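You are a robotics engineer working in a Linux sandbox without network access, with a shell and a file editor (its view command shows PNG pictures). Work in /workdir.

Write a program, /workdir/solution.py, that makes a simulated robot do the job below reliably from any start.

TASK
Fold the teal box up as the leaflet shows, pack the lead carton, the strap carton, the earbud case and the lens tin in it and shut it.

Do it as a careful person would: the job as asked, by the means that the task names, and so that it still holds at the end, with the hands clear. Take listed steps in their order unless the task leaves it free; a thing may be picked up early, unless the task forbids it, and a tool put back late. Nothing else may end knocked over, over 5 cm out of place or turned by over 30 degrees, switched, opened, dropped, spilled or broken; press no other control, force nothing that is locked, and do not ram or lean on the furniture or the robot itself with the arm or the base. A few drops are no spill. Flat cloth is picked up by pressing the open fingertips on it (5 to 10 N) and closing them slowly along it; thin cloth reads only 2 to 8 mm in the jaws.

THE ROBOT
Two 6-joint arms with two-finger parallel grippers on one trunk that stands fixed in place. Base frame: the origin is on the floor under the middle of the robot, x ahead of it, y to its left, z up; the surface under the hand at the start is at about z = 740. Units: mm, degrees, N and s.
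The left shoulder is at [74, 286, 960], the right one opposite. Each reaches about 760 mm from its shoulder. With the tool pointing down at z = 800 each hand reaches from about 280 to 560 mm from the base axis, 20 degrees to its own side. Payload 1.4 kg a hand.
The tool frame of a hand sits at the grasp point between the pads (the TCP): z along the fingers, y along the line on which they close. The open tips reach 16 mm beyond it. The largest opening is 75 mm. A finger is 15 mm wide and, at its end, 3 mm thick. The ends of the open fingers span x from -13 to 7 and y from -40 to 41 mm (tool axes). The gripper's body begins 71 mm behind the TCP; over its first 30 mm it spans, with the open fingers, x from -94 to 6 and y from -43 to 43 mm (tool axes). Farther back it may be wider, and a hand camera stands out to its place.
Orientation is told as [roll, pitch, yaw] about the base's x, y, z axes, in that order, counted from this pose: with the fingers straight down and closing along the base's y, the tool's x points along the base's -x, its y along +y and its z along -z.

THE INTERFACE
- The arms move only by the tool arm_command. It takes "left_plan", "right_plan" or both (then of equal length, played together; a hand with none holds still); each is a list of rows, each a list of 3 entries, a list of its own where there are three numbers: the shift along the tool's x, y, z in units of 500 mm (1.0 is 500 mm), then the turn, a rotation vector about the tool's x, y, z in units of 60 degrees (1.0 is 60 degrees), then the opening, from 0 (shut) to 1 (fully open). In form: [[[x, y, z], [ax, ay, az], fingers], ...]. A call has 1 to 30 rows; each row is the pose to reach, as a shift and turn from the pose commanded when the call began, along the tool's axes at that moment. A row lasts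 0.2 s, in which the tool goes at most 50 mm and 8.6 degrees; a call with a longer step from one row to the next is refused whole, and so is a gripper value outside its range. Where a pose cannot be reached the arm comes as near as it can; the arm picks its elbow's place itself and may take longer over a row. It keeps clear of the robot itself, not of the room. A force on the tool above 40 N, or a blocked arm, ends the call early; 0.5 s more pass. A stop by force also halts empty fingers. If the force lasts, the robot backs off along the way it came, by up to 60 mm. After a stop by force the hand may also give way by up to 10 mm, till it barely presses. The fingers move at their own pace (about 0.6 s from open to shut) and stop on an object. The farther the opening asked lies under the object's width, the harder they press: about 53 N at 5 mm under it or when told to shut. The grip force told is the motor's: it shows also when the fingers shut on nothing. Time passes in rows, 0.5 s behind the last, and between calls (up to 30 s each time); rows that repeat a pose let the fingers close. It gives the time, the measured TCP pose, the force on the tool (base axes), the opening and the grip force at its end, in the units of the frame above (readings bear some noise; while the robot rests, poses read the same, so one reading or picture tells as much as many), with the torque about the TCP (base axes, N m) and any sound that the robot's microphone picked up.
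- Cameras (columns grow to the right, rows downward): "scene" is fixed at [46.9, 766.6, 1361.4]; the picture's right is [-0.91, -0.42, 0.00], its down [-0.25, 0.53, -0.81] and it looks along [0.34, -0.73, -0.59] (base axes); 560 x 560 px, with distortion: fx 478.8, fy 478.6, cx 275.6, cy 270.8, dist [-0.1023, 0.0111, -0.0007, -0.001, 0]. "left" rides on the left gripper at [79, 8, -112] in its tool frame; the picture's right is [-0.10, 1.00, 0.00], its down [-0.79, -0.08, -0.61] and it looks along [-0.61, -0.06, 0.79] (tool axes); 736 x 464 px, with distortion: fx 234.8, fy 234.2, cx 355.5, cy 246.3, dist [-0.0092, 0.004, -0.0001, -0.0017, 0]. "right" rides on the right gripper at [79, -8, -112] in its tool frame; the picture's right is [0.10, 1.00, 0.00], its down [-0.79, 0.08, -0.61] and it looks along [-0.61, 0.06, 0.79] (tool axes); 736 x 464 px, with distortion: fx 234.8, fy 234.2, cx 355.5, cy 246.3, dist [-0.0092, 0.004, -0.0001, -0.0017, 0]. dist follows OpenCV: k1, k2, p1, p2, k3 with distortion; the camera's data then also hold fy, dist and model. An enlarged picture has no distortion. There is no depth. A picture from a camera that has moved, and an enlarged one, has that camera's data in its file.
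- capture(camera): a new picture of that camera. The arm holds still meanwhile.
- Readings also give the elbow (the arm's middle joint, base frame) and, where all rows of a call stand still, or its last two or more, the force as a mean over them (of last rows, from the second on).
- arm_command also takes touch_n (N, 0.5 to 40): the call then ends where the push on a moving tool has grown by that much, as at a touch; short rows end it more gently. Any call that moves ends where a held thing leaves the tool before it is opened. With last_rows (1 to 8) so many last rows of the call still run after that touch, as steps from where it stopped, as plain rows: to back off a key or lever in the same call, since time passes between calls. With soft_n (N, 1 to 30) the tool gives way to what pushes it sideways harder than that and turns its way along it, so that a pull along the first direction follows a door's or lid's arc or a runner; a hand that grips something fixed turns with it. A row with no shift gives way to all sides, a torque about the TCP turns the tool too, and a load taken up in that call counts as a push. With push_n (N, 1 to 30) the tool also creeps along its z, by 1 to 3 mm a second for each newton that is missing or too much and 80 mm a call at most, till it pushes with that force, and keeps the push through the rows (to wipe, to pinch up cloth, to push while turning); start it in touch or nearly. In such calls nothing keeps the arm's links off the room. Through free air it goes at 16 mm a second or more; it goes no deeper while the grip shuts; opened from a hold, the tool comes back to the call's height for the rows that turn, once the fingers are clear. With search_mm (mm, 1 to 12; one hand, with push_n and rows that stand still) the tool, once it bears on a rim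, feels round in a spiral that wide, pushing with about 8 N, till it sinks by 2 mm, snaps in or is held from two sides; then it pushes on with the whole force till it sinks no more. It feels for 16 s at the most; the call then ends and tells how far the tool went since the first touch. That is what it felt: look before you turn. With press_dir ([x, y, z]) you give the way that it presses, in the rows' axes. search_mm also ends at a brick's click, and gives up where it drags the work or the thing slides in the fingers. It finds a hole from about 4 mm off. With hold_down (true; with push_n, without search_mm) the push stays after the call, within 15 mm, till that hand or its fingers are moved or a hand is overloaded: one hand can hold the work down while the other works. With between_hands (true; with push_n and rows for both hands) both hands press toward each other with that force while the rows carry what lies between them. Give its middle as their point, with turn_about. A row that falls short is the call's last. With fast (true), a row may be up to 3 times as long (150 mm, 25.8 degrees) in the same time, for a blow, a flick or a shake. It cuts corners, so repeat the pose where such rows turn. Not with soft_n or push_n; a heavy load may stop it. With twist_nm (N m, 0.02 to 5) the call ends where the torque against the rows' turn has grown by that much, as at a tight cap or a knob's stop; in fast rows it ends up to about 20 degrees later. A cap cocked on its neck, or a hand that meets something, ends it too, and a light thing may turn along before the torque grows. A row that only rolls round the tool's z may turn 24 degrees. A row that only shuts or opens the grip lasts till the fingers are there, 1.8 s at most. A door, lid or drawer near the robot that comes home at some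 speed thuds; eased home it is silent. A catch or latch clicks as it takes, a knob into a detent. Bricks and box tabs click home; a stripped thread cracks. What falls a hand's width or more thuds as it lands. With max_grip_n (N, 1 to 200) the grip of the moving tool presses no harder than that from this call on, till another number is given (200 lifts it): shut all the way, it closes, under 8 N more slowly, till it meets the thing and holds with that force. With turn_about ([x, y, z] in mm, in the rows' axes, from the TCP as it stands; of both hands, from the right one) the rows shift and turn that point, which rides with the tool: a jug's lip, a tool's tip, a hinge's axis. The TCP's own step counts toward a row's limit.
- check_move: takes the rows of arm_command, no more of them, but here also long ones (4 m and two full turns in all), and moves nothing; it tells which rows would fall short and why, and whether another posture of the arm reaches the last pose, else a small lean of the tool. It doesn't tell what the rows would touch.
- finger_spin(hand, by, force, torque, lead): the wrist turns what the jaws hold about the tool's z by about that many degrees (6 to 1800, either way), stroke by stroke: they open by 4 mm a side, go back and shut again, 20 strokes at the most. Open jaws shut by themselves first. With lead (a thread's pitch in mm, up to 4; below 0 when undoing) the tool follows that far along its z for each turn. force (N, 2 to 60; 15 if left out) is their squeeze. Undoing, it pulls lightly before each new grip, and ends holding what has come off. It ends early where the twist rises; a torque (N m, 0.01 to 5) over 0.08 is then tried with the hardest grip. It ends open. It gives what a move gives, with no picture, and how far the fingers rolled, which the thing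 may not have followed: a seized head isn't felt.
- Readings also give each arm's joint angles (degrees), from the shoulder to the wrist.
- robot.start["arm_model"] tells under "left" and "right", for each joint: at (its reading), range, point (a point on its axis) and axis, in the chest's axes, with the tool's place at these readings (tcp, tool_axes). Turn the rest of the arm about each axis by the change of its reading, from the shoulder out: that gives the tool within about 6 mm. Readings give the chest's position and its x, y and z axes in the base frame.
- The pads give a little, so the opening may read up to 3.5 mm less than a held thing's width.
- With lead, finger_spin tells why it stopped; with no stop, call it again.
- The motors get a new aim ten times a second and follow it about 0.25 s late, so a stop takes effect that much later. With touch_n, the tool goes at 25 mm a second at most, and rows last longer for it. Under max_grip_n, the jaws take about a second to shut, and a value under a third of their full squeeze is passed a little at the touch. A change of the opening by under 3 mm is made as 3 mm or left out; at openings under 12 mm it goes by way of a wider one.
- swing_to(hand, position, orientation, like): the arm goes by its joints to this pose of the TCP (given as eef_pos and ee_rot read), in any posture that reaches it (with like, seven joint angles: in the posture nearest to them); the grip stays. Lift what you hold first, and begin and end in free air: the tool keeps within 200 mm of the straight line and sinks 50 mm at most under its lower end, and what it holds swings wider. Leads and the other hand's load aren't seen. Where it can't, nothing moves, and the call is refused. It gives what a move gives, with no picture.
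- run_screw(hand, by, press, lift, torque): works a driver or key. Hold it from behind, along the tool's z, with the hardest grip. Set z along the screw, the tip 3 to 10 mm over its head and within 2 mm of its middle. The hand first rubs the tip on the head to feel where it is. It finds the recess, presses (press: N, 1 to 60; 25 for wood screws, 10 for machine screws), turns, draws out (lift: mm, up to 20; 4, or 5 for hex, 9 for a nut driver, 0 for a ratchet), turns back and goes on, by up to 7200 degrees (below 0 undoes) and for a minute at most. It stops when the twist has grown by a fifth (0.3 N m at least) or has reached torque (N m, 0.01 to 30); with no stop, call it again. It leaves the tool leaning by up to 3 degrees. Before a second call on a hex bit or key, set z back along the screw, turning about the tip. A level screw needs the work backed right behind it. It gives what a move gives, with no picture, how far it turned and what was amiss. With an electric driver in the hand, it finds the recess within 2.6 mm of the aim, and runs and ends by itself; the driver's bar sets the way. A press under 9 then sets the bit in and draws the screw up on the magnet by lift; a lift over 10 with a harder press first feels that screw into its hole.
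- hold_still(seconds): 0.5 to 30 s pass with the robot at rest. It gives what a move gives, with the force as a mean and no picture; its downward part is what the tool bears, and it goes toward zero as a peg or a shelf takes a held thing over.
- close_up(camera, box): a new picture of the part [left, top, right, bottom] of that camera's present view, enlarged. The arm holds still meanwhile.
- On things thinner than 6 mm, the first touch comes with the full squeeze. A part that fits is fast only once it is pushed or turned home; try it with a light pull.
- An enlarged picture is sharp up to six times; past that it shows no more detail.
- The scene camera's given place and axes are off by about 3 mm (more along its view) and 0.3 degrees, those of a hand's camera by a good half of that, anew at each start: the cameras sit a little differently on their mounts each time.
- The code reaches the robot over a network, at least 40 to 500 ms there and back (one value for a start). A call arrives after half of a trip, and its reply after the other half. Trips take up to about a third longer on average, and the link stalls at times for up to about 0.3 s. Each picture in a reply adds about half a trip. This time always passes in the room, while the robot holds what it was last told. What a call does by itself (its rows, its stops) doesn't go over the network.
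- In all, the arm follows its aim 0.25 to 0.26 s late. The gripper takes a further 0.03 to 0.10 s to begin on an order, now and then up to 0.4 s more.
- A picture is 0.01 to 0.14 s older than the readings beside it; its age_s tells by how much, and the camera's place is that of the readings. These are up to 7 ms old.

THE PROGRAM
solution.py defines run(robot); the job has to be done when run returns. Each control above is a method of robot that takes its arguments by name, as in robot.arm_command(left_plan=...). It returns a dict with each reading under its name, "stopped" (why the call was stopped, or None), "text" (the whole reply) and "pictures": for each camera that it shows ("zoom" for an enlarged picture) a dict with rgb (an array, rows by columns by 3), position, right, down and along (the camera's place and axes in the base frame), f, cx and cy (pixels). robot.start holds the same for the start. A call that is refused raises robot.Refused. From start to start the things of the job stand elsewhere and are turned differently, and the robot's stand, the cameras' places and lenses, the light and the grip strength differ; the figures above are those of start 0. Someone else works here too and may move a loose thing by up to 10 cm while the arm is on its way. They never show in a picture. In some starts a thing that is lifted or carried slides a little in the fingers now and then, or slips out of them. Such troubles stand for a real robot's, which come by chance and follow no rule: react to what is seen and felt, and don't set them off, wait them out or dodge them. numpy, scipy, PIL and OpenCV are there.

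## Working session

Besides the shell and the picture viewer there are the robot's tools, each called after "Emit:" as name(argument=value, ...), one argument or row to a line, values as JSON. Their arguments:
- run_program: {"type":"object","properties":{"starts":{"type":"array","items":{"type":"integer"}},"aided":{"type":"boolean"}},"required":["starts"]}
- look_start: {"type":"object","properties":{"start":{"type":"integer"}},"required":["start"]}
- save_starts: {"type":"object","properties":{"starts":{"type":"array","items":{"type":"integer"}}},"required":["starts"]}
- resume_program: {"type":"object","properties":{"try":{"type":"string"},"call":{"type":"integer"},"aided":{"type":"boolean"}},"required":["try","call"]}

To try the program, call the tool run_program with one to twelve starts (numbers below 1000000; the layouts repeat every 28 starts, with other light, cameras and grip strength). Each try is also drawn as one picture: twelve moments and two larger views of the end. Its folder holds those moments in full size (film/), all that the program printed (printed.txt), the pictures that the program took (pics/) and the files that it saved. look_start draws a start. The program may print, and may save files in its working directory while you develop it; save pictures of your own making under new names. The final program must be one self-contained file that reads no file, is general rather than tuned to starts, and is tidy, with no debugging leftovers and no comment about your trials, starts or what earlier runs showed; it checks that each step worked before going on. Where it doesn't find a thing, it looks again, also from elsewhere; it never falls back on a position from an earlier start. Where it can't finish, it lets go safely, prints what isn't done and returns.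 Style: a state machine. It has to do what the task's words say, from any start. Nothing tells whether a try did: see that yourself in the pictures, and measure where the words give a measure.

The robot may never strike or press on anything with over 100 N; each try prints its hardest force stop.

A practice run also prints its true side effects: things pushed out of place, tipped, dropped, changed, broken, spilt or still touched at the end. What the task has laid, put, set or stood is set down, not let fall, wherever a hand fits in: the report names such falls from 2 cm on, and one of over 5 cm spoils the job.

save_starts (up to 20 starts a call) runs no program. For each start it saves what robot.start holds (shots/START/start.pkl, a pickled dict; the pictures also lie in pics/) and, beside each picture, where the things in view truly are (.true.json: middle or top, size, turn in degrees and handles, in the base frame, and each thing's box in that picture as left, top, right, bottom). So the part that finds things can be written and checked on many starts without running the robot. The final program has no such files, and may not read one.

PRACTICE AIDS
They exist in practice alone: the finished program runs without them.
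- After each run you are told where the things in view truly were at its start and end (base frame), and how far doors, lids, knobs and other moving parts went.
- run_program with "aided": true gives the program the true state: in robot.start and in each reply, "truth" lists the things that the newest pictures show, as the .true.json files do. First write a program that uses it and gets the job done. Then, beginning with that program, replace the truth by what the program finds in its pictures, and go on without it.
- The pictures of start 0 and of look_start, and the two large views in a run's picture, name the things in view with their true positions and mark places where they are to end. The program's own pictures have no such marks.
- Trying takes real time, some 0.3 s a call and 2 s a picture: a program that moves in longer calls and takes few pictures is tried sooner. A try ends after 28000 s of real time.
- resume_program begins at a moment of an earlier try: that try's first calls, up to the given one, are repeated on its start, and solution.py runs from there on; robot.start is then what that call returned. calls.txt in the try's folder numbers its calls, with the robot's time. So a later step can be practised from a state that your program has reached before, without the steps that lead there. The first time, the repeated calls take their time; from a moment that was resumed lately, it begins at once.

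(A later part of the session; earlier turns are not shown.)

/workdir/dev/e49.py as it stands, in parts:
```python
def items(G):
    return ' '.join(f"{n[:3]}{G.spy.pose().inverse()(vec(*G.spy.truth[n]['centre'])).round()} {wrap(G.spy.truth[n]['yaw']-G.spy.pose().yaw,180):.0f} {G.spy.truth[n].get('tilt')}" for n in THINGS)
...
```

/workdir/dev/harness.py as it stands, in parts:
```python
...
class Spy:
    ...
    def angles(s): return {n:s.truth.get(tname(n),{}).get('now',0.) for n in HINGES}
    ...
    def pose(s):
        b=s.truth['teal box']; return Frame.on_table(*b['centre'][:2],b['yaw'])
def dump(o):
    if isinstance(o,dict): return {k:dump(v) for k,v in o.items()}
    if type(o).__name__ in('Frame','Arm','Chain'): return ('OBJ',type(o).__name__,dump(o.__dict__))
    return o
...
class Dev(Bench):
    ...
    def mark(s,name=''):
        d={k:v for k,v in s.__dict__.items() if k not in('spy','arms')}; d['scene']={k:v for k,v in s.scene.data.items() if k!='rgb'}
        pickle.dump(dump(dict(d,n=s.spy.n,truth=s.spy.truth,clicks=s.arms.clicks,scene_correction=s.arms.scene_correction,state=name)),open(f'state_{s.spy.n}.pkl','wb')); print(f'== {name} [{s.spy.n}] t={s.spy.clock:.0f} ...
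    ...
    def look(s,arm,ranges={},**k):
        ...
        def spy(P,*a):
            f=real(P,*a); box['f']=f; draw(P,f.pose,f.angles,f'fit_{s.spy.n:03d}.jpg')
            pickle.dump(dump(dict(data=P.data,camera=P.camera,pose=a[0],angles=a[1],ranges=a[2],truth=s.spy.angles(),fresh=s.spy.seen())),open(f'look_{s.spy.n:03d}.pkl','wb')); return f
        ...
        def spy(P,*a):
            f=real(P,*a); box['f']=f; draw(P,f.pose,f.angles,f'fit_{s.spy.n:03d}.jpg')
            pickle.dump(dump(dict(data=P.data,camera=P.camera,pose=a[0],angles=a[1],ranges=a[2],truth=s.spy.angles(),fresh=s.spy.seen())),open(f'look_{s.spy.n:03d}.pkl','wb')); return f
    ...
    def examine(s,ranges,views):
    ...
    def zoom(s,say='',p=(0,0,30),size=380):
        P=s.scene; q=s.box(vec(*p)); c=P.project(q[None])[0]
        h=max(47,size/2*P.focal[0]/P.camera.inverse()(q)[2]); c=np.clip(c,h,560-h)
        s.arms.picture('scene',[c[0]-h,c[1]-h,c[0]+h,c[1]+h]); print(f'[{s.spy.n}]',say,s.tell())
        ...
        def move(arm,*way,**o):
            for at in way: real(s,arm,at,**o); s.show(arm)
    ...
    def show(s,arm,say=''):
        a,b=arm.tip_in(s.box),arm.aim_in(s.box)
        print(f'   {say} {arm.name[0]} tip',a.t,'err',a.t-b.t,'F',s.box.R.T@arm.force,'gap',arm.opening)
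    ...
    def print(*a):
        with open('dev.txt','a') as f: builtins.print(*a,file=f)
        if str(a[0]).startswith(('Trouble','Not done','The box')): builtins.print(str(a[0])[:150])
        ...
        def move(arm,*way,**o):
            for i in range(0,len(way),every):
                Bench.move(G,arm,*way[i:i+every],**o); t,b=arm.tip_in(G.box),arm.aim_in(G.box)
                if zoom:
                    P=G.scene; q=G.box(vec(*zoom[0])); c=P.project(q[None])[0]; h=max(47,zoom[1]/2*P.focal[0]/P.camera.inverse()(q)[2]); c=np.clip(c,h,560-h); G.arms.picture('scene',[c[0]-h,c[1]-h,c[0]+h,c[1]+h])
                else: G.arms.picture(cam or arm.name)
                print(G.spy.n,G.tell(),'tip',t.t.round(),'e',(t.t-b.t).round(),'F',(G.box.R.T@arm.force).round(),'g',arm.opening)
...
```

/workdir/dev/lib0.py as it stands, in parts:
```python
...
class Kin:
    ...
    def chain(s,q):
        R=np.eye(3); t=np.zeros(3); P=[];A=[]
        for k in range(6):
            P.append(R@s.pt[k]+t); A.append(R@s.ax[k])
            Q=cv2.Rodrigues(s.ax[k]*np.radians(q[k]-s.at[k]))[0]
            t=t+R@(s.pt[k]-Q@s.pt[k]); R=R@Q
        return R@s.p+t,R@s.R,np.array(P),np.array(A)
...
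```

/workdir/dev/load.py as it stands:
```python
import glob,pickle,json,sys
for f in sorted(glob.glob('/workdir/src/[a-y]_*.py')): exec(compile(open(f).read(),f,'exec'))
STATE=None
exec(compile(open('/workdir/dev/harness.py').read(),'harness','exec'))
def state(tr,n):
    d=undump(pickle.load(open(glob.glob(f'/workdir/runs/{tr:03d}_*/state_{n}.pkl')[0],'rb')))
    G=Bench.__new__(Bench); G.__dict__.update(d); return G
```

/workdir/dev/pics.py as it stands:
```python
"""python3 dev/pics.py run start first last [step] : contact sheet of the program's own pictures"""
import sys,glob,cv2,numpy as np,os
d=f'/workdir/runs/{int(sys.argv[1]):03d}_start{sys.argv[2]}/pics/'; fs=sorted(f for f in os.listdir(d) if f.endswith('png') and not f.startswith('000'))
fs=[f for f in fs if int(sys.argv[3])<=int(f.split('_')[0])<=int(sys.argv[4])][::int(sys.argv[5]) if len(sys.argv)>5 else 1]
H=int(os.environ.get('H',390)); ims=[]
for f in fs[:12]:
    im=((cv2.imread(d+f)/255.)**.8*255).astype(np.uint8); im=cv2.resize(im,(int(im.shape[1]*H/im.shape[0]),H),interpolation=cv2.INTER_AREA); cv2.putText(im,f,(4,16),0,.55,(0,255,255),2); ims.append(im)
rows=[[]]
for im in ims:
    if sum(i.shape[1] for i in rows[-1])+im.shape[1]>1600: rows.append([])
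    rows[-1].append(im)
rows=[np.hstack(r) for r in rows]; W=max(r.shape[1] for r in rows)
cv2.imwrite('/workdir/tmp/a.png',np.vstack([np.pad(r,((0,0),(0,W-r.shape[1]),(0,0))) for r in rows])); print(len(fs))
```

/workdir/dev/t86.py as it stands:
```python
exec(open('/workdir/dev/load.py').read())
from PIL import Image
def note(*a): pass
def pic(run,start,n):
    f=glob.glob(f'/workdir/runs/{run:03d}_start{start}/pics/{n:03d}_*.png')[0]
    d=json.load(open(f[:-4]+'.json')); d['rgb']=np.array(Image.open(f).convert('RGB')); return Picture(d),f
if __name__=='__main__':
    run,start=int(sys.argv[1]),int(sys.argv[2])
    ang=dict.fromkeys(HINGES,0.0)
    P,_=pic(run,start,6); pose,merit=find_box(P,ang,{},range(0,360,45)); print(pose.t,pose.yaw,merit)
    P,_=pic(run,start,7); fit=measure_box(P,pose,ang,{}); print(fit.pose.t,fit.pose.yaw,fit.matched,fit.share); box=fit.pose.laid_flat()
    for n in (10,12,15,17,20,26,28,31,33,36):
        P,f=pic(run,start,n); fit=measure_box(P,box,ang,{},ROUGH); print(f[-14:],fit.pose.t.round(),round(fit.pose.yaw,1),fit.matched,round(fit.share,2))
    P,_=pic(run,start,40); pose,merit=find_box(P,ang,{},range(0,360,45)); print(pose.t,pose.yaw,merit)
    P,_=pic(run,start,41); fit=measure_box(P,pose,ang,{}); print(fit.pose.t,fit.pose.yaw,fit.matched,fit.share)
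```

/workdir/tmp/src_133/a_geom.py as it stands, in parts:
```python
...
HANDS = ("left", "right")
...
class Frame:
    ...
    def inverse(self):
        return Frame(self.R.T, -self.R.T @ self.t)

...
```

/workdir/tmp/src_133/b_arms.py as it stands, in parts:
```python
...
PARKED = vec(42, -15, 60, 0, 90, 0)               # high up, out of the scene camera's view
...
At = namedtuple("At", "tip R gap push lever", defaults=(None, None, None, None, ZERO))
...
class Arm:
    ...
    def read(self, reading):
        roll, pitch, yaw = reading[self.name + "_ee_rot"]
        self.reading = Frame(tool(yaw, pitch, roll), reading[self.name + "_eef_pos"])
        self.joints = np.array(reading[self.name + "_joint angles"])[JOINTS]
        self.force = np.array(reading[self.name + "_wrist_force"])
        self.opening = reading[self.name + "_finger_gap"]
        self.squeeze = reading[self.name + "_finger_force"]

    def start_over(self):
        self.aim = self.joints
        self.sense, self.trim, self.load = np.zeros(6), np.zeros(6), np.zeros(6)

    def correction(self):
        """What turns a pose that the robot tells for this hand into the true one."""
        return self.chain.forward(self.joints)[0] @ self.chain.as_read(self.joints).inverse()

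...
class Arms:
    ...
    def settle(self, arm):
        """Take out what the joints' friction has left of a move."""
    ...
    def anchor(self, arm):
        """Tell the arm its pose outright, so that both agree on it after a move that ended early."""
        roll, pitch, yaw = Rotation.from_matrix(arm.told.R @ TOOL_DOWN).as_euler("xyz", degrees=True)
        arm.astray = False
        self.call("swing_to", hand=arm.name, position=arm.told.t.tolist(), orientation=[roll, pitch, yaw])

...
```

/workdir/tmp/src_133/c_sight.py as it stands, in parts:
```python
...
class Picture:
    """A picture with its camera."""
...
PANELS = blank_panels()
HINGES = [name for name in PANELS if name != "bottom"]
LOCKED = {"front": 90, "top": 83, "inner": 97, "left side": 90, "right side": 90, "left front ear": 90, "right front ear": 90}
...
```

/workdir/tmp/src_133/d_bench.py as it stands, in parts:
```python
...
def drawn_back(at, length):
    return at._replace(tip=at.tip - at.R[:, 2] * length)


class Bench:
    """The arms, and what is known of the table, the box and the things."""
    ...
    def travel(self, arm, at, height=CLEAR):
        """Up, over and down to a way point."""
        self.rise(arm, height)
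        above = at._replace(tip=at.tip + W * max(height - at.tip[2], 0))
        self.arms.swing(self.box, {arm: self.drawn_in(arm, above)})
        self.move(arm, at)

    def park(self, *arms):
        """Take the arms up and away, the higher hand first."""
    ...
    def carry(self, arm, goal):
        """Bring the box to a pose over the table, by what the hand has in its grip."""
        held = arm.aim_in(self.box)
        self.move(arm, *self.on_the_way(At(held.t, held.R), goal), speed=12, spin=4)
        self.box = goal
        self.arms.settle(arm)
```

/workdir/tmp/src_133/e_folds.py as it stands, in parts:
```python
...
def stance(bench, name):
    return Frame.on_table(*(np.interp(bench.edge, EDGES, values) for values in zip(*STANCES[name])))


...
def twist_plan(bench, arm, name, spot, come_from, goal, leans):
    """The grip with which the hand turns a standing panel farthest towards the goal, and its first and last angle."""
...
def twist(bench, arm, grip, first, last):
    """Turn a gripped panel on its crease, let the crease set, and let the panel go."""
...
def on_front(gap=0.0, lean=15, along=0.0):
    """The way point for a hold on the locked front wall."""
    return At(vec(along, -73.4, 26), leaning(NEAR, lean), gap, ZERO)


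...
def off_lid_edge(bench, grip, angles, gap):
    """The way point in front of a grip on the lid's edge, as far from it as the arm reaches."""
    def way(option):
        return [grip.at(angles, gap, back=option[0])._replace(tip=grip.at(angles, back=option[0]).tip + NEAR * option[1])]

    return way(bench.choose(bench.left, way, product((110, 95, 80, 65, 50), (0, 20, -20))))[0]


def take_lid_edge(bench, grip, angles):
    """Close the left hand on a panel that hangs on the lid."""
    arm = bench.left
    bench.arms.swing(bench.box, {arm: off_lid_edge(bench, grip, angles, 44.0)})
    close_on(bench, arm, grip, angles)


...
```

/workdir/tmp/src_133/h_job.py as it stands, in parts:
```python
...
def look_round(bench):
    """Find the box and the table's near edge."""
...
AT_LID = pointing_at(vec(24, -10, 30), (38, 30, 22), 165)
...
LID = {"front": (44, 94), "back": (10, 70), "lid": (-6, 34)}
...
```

View /workdir/tmp/a.png

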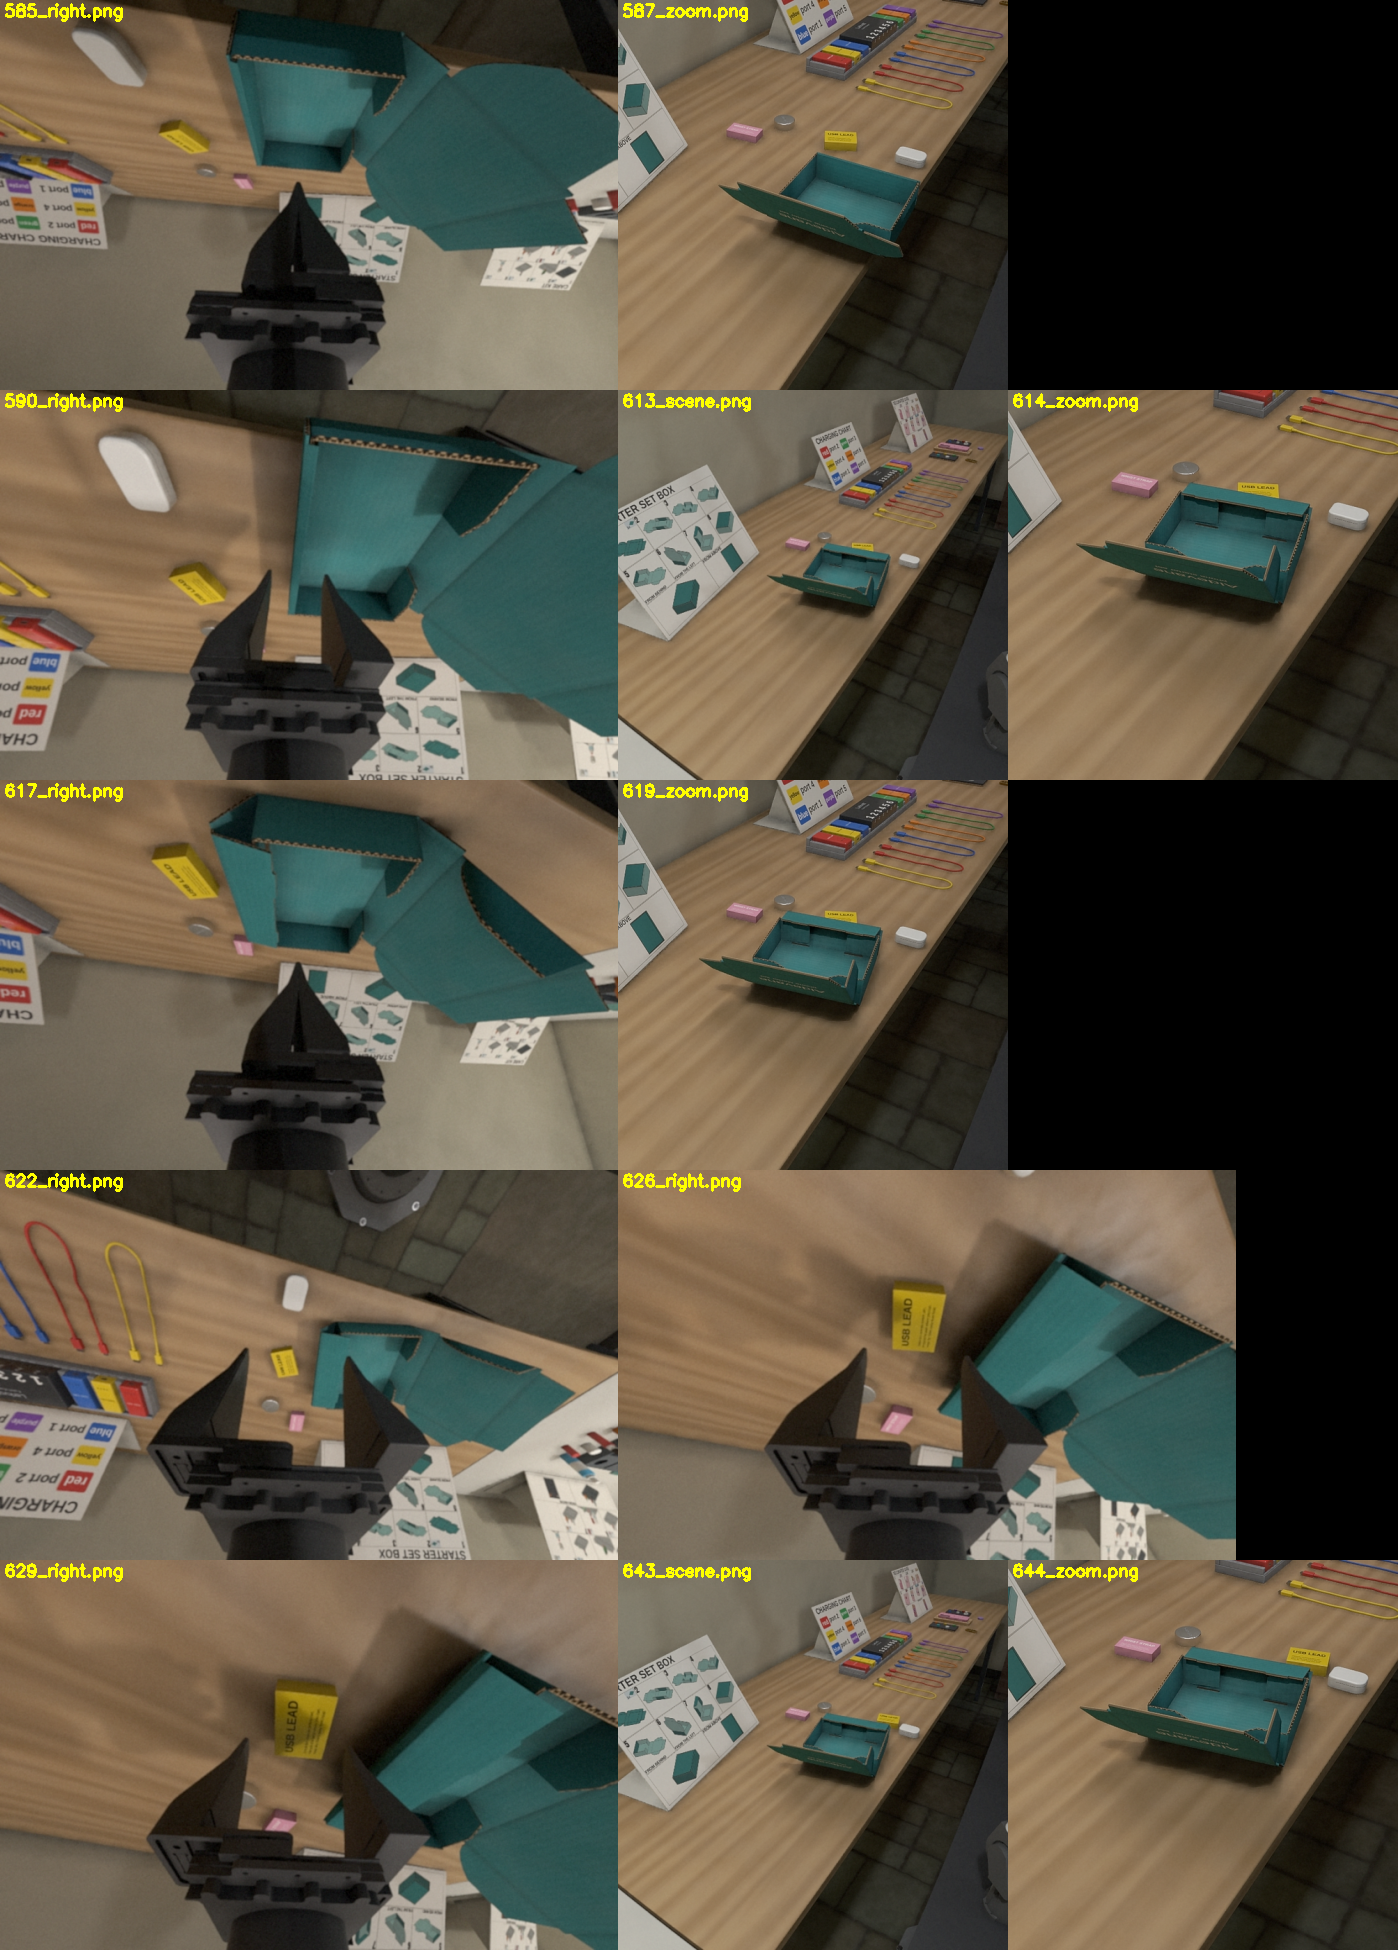

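```bash
cd /workdir && H=390 python3 dev/pics.py 133 137 647 705; sed -n 640,680p runs/133_start137/calls.txt | tr '\n' ';'; cat dev/mk.py; cat dev/harness.py; ls dev | tr '\n' ' '
```

```text
14
640 1805.8 s capture;641 1820.5 s arm_command;642 1820.5 s close_up;643 1827.1 s arm_command;644 1827.9 s arm_command;645 1828.0 s capture;646 1829.6 s arm_command;647 1832.3 s arm_command;648 1833.1 s arm_command;649 1838.3 s arm_command;650 1839.5 s arm_command;651 1839.6 s capture;652 1840.7 s arm_command;653 1841.7 s arm_command;654 1846.3 s arm_command;655 1847.5 s arm_command;656 1849.3 s arm_command;657 1851.1 s arm_command;658 1857.8 s arm_command;659 1859.5 s arm_command;660 1860.3 s swing_to;661 1862.1 s arm_command;662 1864.3 s arm_command;663 1869.3 s arm_command;664 1870.1 s swing_to;665 1870.2 s capture;666 1870.6 s close_up;667 1885.3 s arm_command;668 1886.1 s arm_command;669 1886.1 s capture;670 1899.2 s arm_command;671 1899.2 s close_up;672 1905.9 s arm_command;673 1906.7 s arm_command;674 1906.8 s capture;675 1908.4 s arm_command;676 1911.2 s arm_command;677 1912.0 s arm_command;678 1917.2 s arm_command;679 1918.4 s arm_command;680 1918.4 s capture;import sys,glob
st=None
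if len(sys.argv)>2:
    t,s=sys.argv[2].split(':')
    st=open(f'runs/{int(t):03d}_start{s}/state_{sys.argv[3]}.pkl','rb').read()
src='\n\n\n'.join(open(f).read().strip('\n') for f in sorted(glob.glob('src/[a-y]_*.py')))+f'\nSTATE={st!r}\n'+open('dev/harness.py').read()+open(f'dev/{sys.argv[1]}.py').read()
open('solution.py','w').write(src)
import pickle,io
np.set_printoptions(precision=1,suppress=True,linewidth=160)
TN={'front':'front wall','top':'wall top','inner':'inner wall','back':'back wall','flap':'lid flap','left wing':'left lid wing','right wing':'right lid wing'}
def tname(n): return 'teal box '+TN.get(n,n)
def short(n): return ''.join(w[0] for w in n.split()).upper() if ' ' in n else n
def fmt(a,lim=1.5): return ' '.join(f'{short(k)}={v:.0f}' for k,v in a.items() if abs(v)>lim)
def jerr(h,r):
    try: a=getattr(DEV,h); q=np.array(r[h+'_joint angles'])[JOINTS]; return f'q={q.round().astype(int)} e={q-a.aim}'
    except NameError: return ''
class Spy:
    """counts calls and keeps the truth"""
    def __init__(s,robot,n=0):
        s.robot=robot; s.start=robot.start; s.Refused=robot.Refused; s.n=n; s.truth={}; s.last=robot.start; s.clock=0; s.note(robot.start)
    def note(s,r):
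        if r.get('truth'):
            s.fresh={t['name']:t for t in r['truth']}; s.truth.update(s.fresh)
    def __getattr__(s,k):
        def f(**a):
            r=getattr(s.robot,k)(**a); s.n+=1; s.last=r; s.clock=r.get('clock',s.clock); s.note(r); s.log(k,a,r); return r
        return f
    def log(s,k,a,r):
        if k!='arm_command': return
        with open('log.txt','a') as f:
            for h in HANDS:
                if h+'_plan' in a: f.write(f"{s.n} {h[0]} n={len(a[h+'_plan'])} p={r[h+'_eef_pos']} r={r[h+'_ee_rot']} F={r[h+'_wrist_force']} g={r[h+'_finger_gap']},{r[h+'_finger_force']} {jerr(h,r)} {r['stopped'] or ''} {[l for l in r['text'].splitlines() if 'sound' in l or 'heard' in l] or ''}\n")
    def angles(s): return {n:s.truth.get(tname(n),{}).get('now',0.) for n in HINGES}
    def seen(s): return {n:s.fresh[tname(n)]['now'] for n in HINGES if tname(n) in s.fresh}
    def pose(s):
        b=s.truth['teal box']; return Frame.on_table(*b['centre'][:2],b['yaw'])
def dump(o):
    if isinstance(o,dict): return {k:dump(v) for k,v in o.items()}
    if type(o).__name__ in('Frame','Arm','Chain'): return ('OBJ',type(o).__name__,dump(o.__dict__))
    return o
def undump(o):
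    if isinstance(o,dict): return {k:undump(v) for k,v in o.items()}
    if isinstance(o,tuple) and len(o)==3 and isinstance(o[0],str) and o[0]=='OBJ':
        c=globals()[o[1]]; x=c.__new__(c); x.__dict__.update(undump(o[2])); return x
    return o
def draw(picture,pose,angles,name=None):
    im=cv2.resize(((picture.rgb[...,::-1]/255.)**.8*255).astype(np.uint8),None,fx=2,fy=2,interpolation=cv2.INTER_CUBIC)
    rim=visible_rim(picture,panel_frames(pose,angles)); o=find_edges(picture,rim,2)
    for p,d in zip(rim.pixels,o): cv2.circle(im,tuple(np.round((p*2+.5)*8).astype(int)),12,(0,255,255) if abs(d)<1.2 else (0,0,255),-1,cv2.LINE_AA,3)
    if name: cv2.imwrite(name,im)
    return im
def note(*a): print('    ',*[np.round(x,1) if not isinstance(x,str) else x for x in a])
class Dev(Bench):
    def __init__(s,robot):
        if STATE:
            d=undump(pickle.loads(STATE)); spy=Spy(robot,d.pop('n')); spy.truth={**d.pop('truth'),**spy.truth}
            s.arms=Arms.__new__(Arms); s.arms.robot=spy; s.__dict__.update(d); s.arms.left,s.arms.right=s.left,s.right; s.left.chain.low[2]=s.right.chain.low[2]=30; s.arms.clicks=d.get('clicks',0); s.arms.scene_correction=d['scene_correction']; s.__dict__.setdefault('pinches',0); s.left.__dict__.setdefault('astray',False); s.right.__dict__.setdefault('astray',False); s.__dict__.setdefault('things',{}); s.__dict__.setdefault('packed',set()); s.turns=Counter(); s.misses=Counter(s.__dict__.get('misses',{})); s.__dict__.setdefault('edge',195); s.scene=Picture(dict(s.scene,rgb=np.zeros((560,560,3),np.uint8))); s.scene.camera=s.arms.scene_correction@s.scene.camera
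        else:
            spy=Spy(robot); Bench.__init__(s,spy); 
        s.spy=spy; global DEV; DEV=s
    def mark(s,name=''):
        d={k:v for k,v in s.__dict__.items() if k not in('spy','arms')}; d['scene']={k:v for k,v in s.scene.data.items() if k!='rgb'}
        pickle.dump(dump(dict(d,n=s.spy.n,truth=s.spy.truth,clicks=s.arms.clicks,scene_correction=s.arms.scene_correction,state=name)),open(f'state_{s.spy.n}.pkl','wb')); print(f'== {name} [{s.spy.n}] t={s.spy.clock:.0f}')
    def tell(s):
        b=s.spy.truth.get('teal box')
        return f"{fmt({k:v for k,v in s.spy.seen().items() if k in SHOWN},-1 if len(SHOWN)<6 else 1.5)} {np.array(b['centre']).astype(int)} {b['yaw']} {b.get('tilt') or ''}" if b else ''
    def look(s,arm,ranges={},**k):
        global measure_box
        real=measure_box; box={}
        def spy(P,*a):
            f=real(P,*a); box['f']=f; draw(P,f.pose,f.angles,f'fit_{s.spy.n:03d}.jpg')
            pickle.dump(dump(dict(data=P.data,camera=P.camera,pose=a[0],angles=a[1],ranges=a[2],truth=s.spy.angles(),fresh=s.spy.seen())),open(f'look_{s.spy.n:03d}.pkl','wb')); return f
        measure_box=spy
        try: return Bench.look(s,arm,ranges,**k)
        finally:
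            measure_box=real; f=box.get('f')
            if f and (ranges or VERBOSE or f.share<.55): print(f'[{s.spy.n}] {arm.name[0]} {f.matched} {f.share:.2f}',fmt({n:f.angles[n] for n in ranges},-1),'| true',fmt({k:v for k,v in s.spy.seen().items() if k in ranges},-1) if f.share>=.55 else s.tell())
    def locate(s,ranges={}):
        global measure_box
        real=measure_box; box={}
        def spy(P,*a):
            f=real(P,*a); box['f']=f; draw(P,f.pose,f.angles,f'fit_{s.spy.n:03d}.jpg')
            pickle.dump(dump(dict(data=P.data,camera=P.camera,pose=a[0],angles=a[1],ranges=a[2],truth=s.spy.angles(),fresh=s.spy.seen())),open(f'look_{s.spy.n:03d}.pkl','wb')); return f
        measure_box=spy
        s.expected=dict(s.angles)
        try: return Bench.locate(s,ranges)
        finally:
            measure_box=real; f=box.get('f')
            if f and s.spy.truth:
                T=s.spy.pose(); e=(s.arms.scene_correction.inverse()(s.box.t)-T.t)[:2]; ey=wrap(s.box.yaw-T.yaw); wrong={k:v-f.angles[k] for k,v in s.spy.seen().items() if k in ranges}
                print(f'[{s.spy.n}] S {f.share:.2f}',s.box.t[:2].astype(int),round(s.box.yaw),'err',e.round(),round(ey),fmt({n:f.angles[n] for n in ranges},-1),'| off',fmt(wrong,7))
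    def examine(s,ranges,views):
        global measure_box
        real=measure_box
        def spy(P,*a):
            f=real(P,*a)
            if P.width>700 and P.height<500:
                draw(P,f.pose,f.angles,f'fit_{s.spy.n:03d}.jpg')
                pickle.dump(dump(dict(data=P.data,camera=P.camera,pose=a[0],angles=a[1],ranges=a[2],truth=s.spy.angles(),fresh=s.spy.seen())),open(f'view_{s.spy.n:03d}.pkl','wb'))
                T=s.spy.angles(); print(f'[{s.spy.n}] V {f.matched} {f.share:.2f}',' '.join(f"{short(n)}={f.angles[n]:.0f}/{T[n]:.0f}{'' if n in s.spy.seen() else '?'}" for n in list(ranges)+['top']*('front' in ranges)),'| off',fmt({k:v-f.angles[k] for k,v in s.spy.seen().items() if k not in ranges},6))
            return f
        measure_box=spy
        try: return Bench.examine(s,ranges,views)
        finally: measure_box=real
    def peek(s,say='',arm=None):
        s.arms.picture((arm or s.left).name); print(f'[{s.spy.n}]',say,s.tell())
    def zoom(s,say='',p=(0,0,30),size=380):
        P=s.scene; q=s.box(vec(*p)); c=P.project(q[None])[0]
        h=max(47,size/2*P.focal[0]/P.camera.inverse()(q)[2]); c=np.clip(c,h,560-h)
        s.arms.picture('scene',[c[0]-h,c[1]-h,c[0]+h,c[1]+h]); print(f'[{s.spy.n}]',say,s.tell())
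    def stepwise(s,on=True):
        real=Bench.move
        def move(arm,*way,**o):
            for at in way: real(s,arm,at,**o); s.show(arm)
        s.move=move if on else real.__get__(s)
    def show(s,arm,say=''):
        a,b=arm.tip_in(s.box),arm.aim_in(s.box)
        print(f'   {say} {arm.name[0]} tip',a.t,'err',a.t-b.t,'F',s.box.R.T@arm.force,'gap',arm.opening)
VERBOSE=False; SHOWN=HINGES
_init=Picture.__init__
def _keep(s,data): _init(s,data); s.data=data
Picture.__init__=_keep
def quiet():
    global print
    import builtins
    def print(*a):
        with open('dev.txt','a') as f: builtins.print(*a,file=f)
        if str(a[0]).startswith(('Trouble','Not done','The box')): builtins.print(str(a[0])[:150])
def full(robot,first='find the box',last=None):
    quiet()
    G=Dev(robot)
    if STATE: first=first or G.state
    def wrap_(name,st):
        def act(b): b.mark(name); st.action(b)
        return st._replace(action=act)
    for k in STATES: STATES[k]=wrap_(k,STATES[k])
    while last and list(STATES)[-1]!=last: STATES.popitem()
    carry_out(G,first); G.mark('end'); return G
def traced(G,fname,every=1,cam=None,zoom=None):
    """run the moves inside the named function piecewise, with the truth"""
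    real=globals()[fname]
    def f(*a,**k):
        def move(arm,*way,**o):
            for i in range(0,len(way),every):
                Bench.move(G,arm,*way[i:i+every],**o); t,b=arm.tip_in(G.box),arm.aim_in(G.box)
                if zoom:
                    P=G.scene; q=G.box(vec(*zoom[0])); c=P.project(q[None])[0]; h=max(47,zoom[1]/2*P.focal[0]/P.camera.inverse()(q)[2]); c=np.clip(c,h,560-h); G.arms.picture('scene',[c[0]-h,c[1]-h,c[0]+h,c[1]+h])
                else: G.arms.picture(cam or arm.name)
                print(G.spy.n,G.tell(),'tip',t.t.round(),'e',(t.t-b.t).round(),'F',(G.box.R.T@arm.force).round(),'g',arm.opening)
        G.move=move
        try: return real(*a,**k)
        finally: del G.move
    globals()[fname]=f
bench_looks.py build.py cal1.py cal2.py cal3.py dry.py dryall.sh e1.py e10.py e11.py e12.py e13.py e14.py e15.py e16.py e17.py e18.py e19.py e2.py e20.py e21.py e22.py e23.py e24.py e25.py e26.py e27.py e28.py e29.py e3.py e30.py e31.py e32.py e33.py e34.py e35.py e36.py e37.py e38.py e39.py e4.py e40.py e41.py e42.py e43.py e44.py e45.py e46.py e47.py e48.py e49.py e5.py e50.py e51.py e52.py e53.py e54.py e55.py e56.py e57.py e58.py e59.py e6.py e60.py e61.py e62.py e63.py e7.py e8.py e9.py ed.py ends.py ev.py fit0.py fits.py full.py harness.py l.sh lib0.py lib1.py lid0.py load.py mc.py mk.py model0.py o.py out.py p1.py p2.py p3.py p4.py part.py pics.py rect.py sheet.py stock.py sum.py t1.py t10.py t11.py t12.py t13.py t14.py t140.py t141.py t15.py t16.py t17.py t18.py t19.py t2.py t20.py t21.py t22.py t23.py t24.py t25.py t3.py t30.py t31.py t32.py t33.py t34.py t35.py t36.py t37.py t38.py t39.py t4.py t40.py t41.py t42.py t43.py t44.py t45.py t46.py t47.py t48.py t49.py t5.py t50.py t51.py t52.py t53.py t54.py t57.py t58.py t6.py t60.py t61.py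 t62.py t63.py t64.py t65.py t7.py t70.py t71.py t72.py t73.py t74.py t75.py t76.py t77.py t78.py t79.py t8.py t80.py t81.py t82.py t83.py t84.py t85.py t86.py t87.py t88.py t89.py t9.py t90.py top.py tops.py v.py 
```

View /workdir/tmp/a.png

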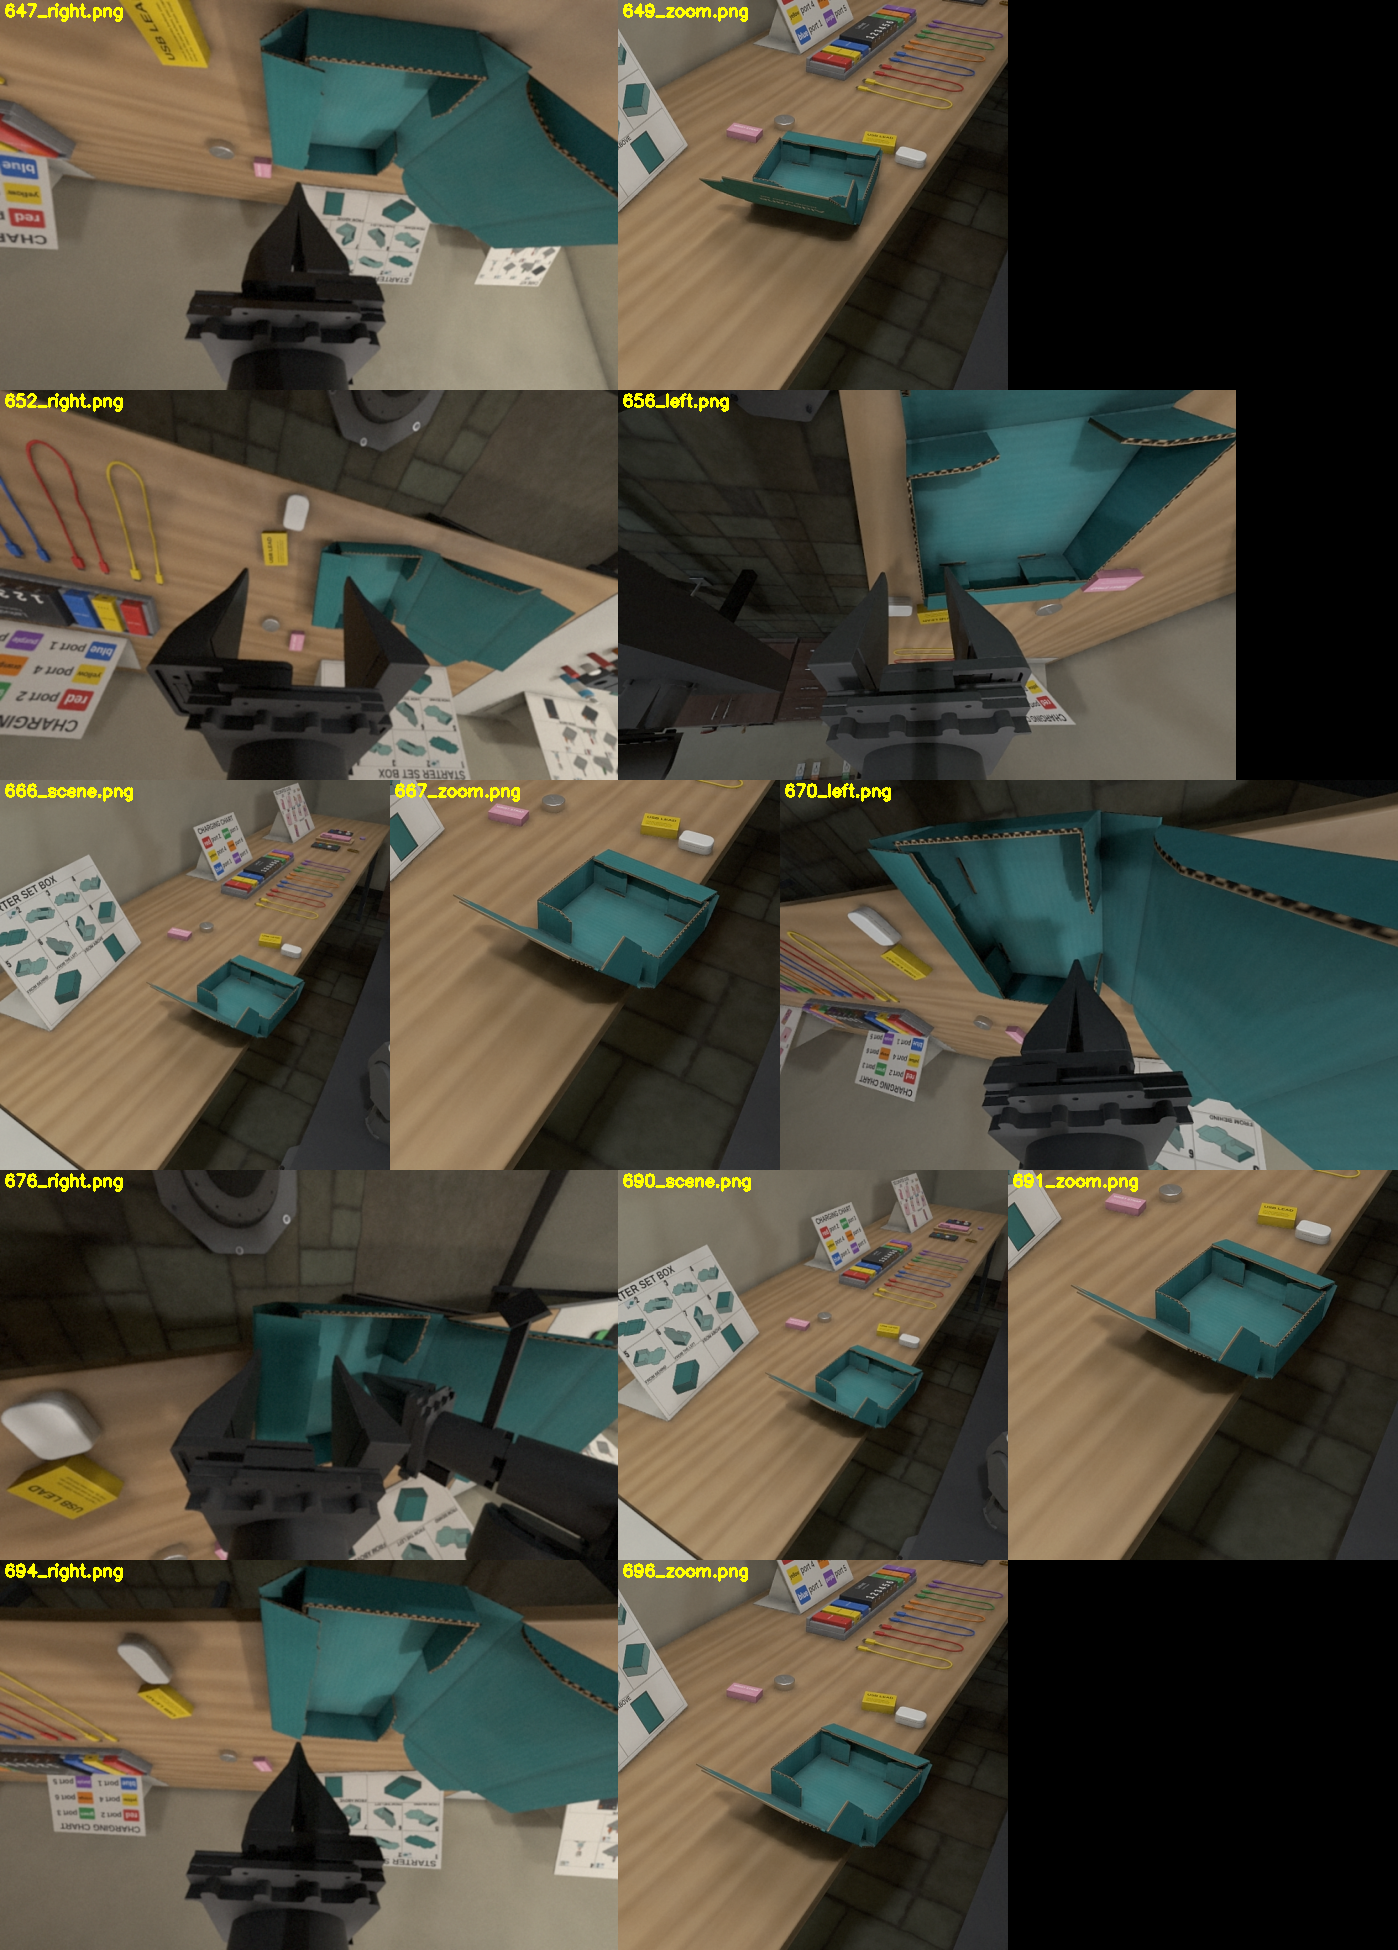

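Emit:
save_starts(
  starts=[137],
)

```text
shots/137: start.pkl, pics/000_scene.true.json, pics/000_right.true.json, pics/000_left.true.json
```

```bash
cd /workdir && python3 - <<'E'
import os
d='runs/133_start137/'
calls=[l.split() for l in open(d+'calls.txt')]
caps=[c for c in calls if c[-1] in('capture','close_up')]
pics=sorted((f for f in os.listdir(d+'pics') if f.endswith('png') and not f.startswith('000')),key=lambda f:int(f.split('_')[0]))
print(len(caps),len(pics))
print(' '.join(f'{c[0]}:{p[:-4]}' for c,p in zip(caps,pics) if int(c[0])<45 or 440<int(c[0])<670))
E
cat dev/e63.py | head -40; cat dev/part.py
```

```text
173 173
3:005_scene 4:006_zoom 6:009_left 8:011_left 10:014_left 12:016_left 14:019_left 18:025_right 20:027_right 22:030_right 24:032_right 26:035_right 29:039_scene 30:040_zoom 31:041_scene 32:042_zoom 33:043_scene 34:044_zoom 35:045_zoom 38:049_right 41:052_right 443:493_scene 444:494_zoom 447:497_right 449:499_zoom 452:502_right 456:506_left 462:513_right 481:532_scene 482:533_zoom 485:536_right 487:538_zoom 490:541_left 500:552_scene 501:553_zoom 504:556_right 506:558_zoom 509:561_right 528:581_scene 529:582_zoom 532:585_right 534:587_zoom 537:590_right 559:613_scene 560:614_zoom 563:617_right 565:619_zoom 568:622_right 572:626_right 575:629_right 589:643_scene 590:644_zoom 593:647_right 595:649_zoom 598:652_right 602:656_left 612:666_scene 613:667_zoom 616:670_left 622:676_right 636:690_scene 637:691_zoom 640:694_right 642:696_zoom 645:699_left 651:705_right 665:719_scene 666:720_zoom 669:723_right
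def run(robot):
    G=Dev(robot); arm=G.right; name='strap carton'; height=17
    def where():
        G.arms.picture('scene'); return vec(*G.spy.truth[name]['centre'])
    for k,(short,slope,push,gap,back) in enumerate(((0,37,6,20,0),(0,41,6,20,0),(0,46,6,20,0),(0,41,6,20,0))):
        survey(G); p0=where(); start=G.things[name].t
        shoulder = arm.chain.points[0] * (1, 1, 0) + W * TABLE_Z; outward = unit(start - shoulder)
        R = leaning(-outward, 0) @ turn(V, slope - 90)
        top = start - outward * short + W * (height + 6*cos(slope)); pull=-outward*30
        print('radius',np.linalg.norm(start-shoulder), 'reach', arm.reaches(WORLD,[At(top,R)]))
        try:
            G.travel(arm,G.in_box(At(top - outward * 50 + W * 60, R, gap)))
            G.arms.move(WORLD,{arm:[At(top - outward * 15 + W * 25, R)]}); sight(G,arm,name)
            top = G.things[name].t - outward * short + W * (height + 6*cos(slope))
            G.arms.move(WORLD,{arm:[At(top + W * 12, R), At(top, R),At(push=-W*push)]},speed=8)
            def zoom():
                P=G.scene; c=P.project(start[None])[0]; G.arms.picture('scene',[c[0]-60,c[1]-60,c[0]+60,c[1]+60])
                print('  ',G.spy.n,(vec(*G.spy.truth[name]['centre'])-p0).round(),'tip-top',(arm.tip_in(WORLD).t-top).round(),'F',arm.force)
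            zoom()
            G.arms.move(WORLD,{arm:[At(top+pull,R)]},speed=8); zoom()
            G.arms.move(WORLD,{arm:[At(push=ZERO)]},speed=8)
            G.rise(arm,80); G.park(arm)
        except Trouble as t: print(t); G.let_all_go()
        print(k,(short,slope,push,gap),(where()-p0).round())
def run(robot): full(robot,last='turn the far back ear in')
```

```bash
cd /workdir && cat > dev/rebuild.py <<'E'
"""python3 dev/rebuild.py run start : calibration of an unaided run from its pictures -> state_0.pkl in its folder"""
__name__='x'; exec(open('/workdir/dev/t86.py').read())
import os
run,start=int(sys.argv[1]),int(sys.argv[2]); d=f'/workdir/runs/{run:03d}_start{start}/'
st=pickle.load(open(f'/workdir/shots/{start}/start.pkl','rb'))
pics=sorted((f for f in os.listdir(d+'pics') if f.endswith('png') and not f.startswith('000')),key=lambda f:int(f.split('_')[0]))
class R:
    start=st
    class Refused(Exception): pass
G=Bench(R); A=G.arms
mount={h:getattr(G,h).reading.inverse()@Picture(st['pictures'][h]).camera for h in HANDS}
def play(steps,**o):
    for arm,own in steps.items(): arm.aim=own[-1][0]; arm.joints=arm.aim
A.play=play; G.rise=lambda *a:None
def picture(camera,box=None):
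    f=pics.pop(0); assert f.endswith(('zoom' if box is not None else camera)+'.png'),(f,camera)
    P,_=pic(run,start,int(f.split('_')[0]))
    if camera in HANDS:
        arm=getattr(G,camera); arm.reading=P.camera@mount[camera].inverse()
        off=arm.chain.offsets; arm.chain.offsets=np.zeros(6); arm.joints,miss=arm.chain.inverse(arm.reading,arm.aim); arm.chain.offsets=off
    P.camera=(getattr(G,camera).correction() if camera in HANDS else A.scene_correction)@P.camera
    return P
A.picture=picture
def note(*a): print(*a)
look_round(G)
D={k:v for k,v in G.__dict__.items() if k not in('arms','rise')}; D['scene']={k:v for k,v in G.scene.data.items() if k!='rgb'}
pickle.dump(dump(dict(D,n=0,truth={},clicks=2,scene_correction=A.scene_correction,state='')),open(d+'state_0.pkl','wb'))
E
python3 dev/rebuild.py 133 137
cat >> dev/harness.py <<'E'
def taken_up(robot,n,**angles):
    """a Dev for a moment of an unaided run at which both arms are parked"""
    G=Dev(robot); G.spy.n=n
    for arm in (G.left,G.right):
        arm.read(robot.start); arm.start_over(); arm.told=arm.reading; arm.gap=arm.opening; arm.aim=PARKED; G.arms.anchor(arm)
    G.angles.update({**dict.fromkeys([h for h in HINGES if h.endswith(('ear','side'))],88.),**angles})
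    G.arms.picture('scene'); G.box=G.spy.pose()
    return G
E
cat > dev/e64.py <<'E'
def run(robot):
    global SHOWN
    G=taken_up(robot,527,back=40,lid=8,**{k:v for k,v in LOCKED.items()}); G.back_set=True; G.pinches=2
    SHOWN=['front','top','inner']
    G.examine(LID,AT_LID); G.mark('fold the near wing')
    arm=G.right
    def z(say):
        G.zoom(say,(0,-73,30),260); G.show(arm)
    z('before')
    at=on_front(); 
    G.travel(arm, drawn_back(at._replace(gap=40.0), 70)); G.look(arm)
    G.move(arm, drawn_back(at._replace(gap=40.0), 45), at._replace(gap=40.0)); G.arms.settle(arm); z('open')
    G.move(arm, *[at] * 4); z('shut')
    G.carry(arm, stance(G, 'left wing')); z('carried')
    G.move(arm, At(push=-W * 10)); z('down')
    name='left wing'; L=G.left
    grip, first, last = twist_plan(G, L, name, PANELS[name].outward * 122 + V * 238, V, 152, (-15, -8, 0))
    take_lid_edge(G, grip, {name: first}); z('wing taken')
    twist(G, L, grip, first, last); z('twisted')
    G.move(L, off_lid_edge(G, grip, {}, 30.0)); G.park(L); z('left parked')
    G.move(arm, at); z('no push')
    G.move(arm, at._replace(gap=40.0), At(), At()); z('opened')
    G.move(arm, drawn_back(at._replace(gap=40.0), 70)); G.park(arm); z('off')
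    G.mark('after')
E
python3 dev/mk.py e64 133:137 0
```

```text
calibrated 10 [  1.    0.1   0.7   0.1  -0.7   1.   -2.   -0.8   2.    2.8  -0.9   1.6  -6.  -18.9  -1.5] 1.7525976938673593
edge 334
```

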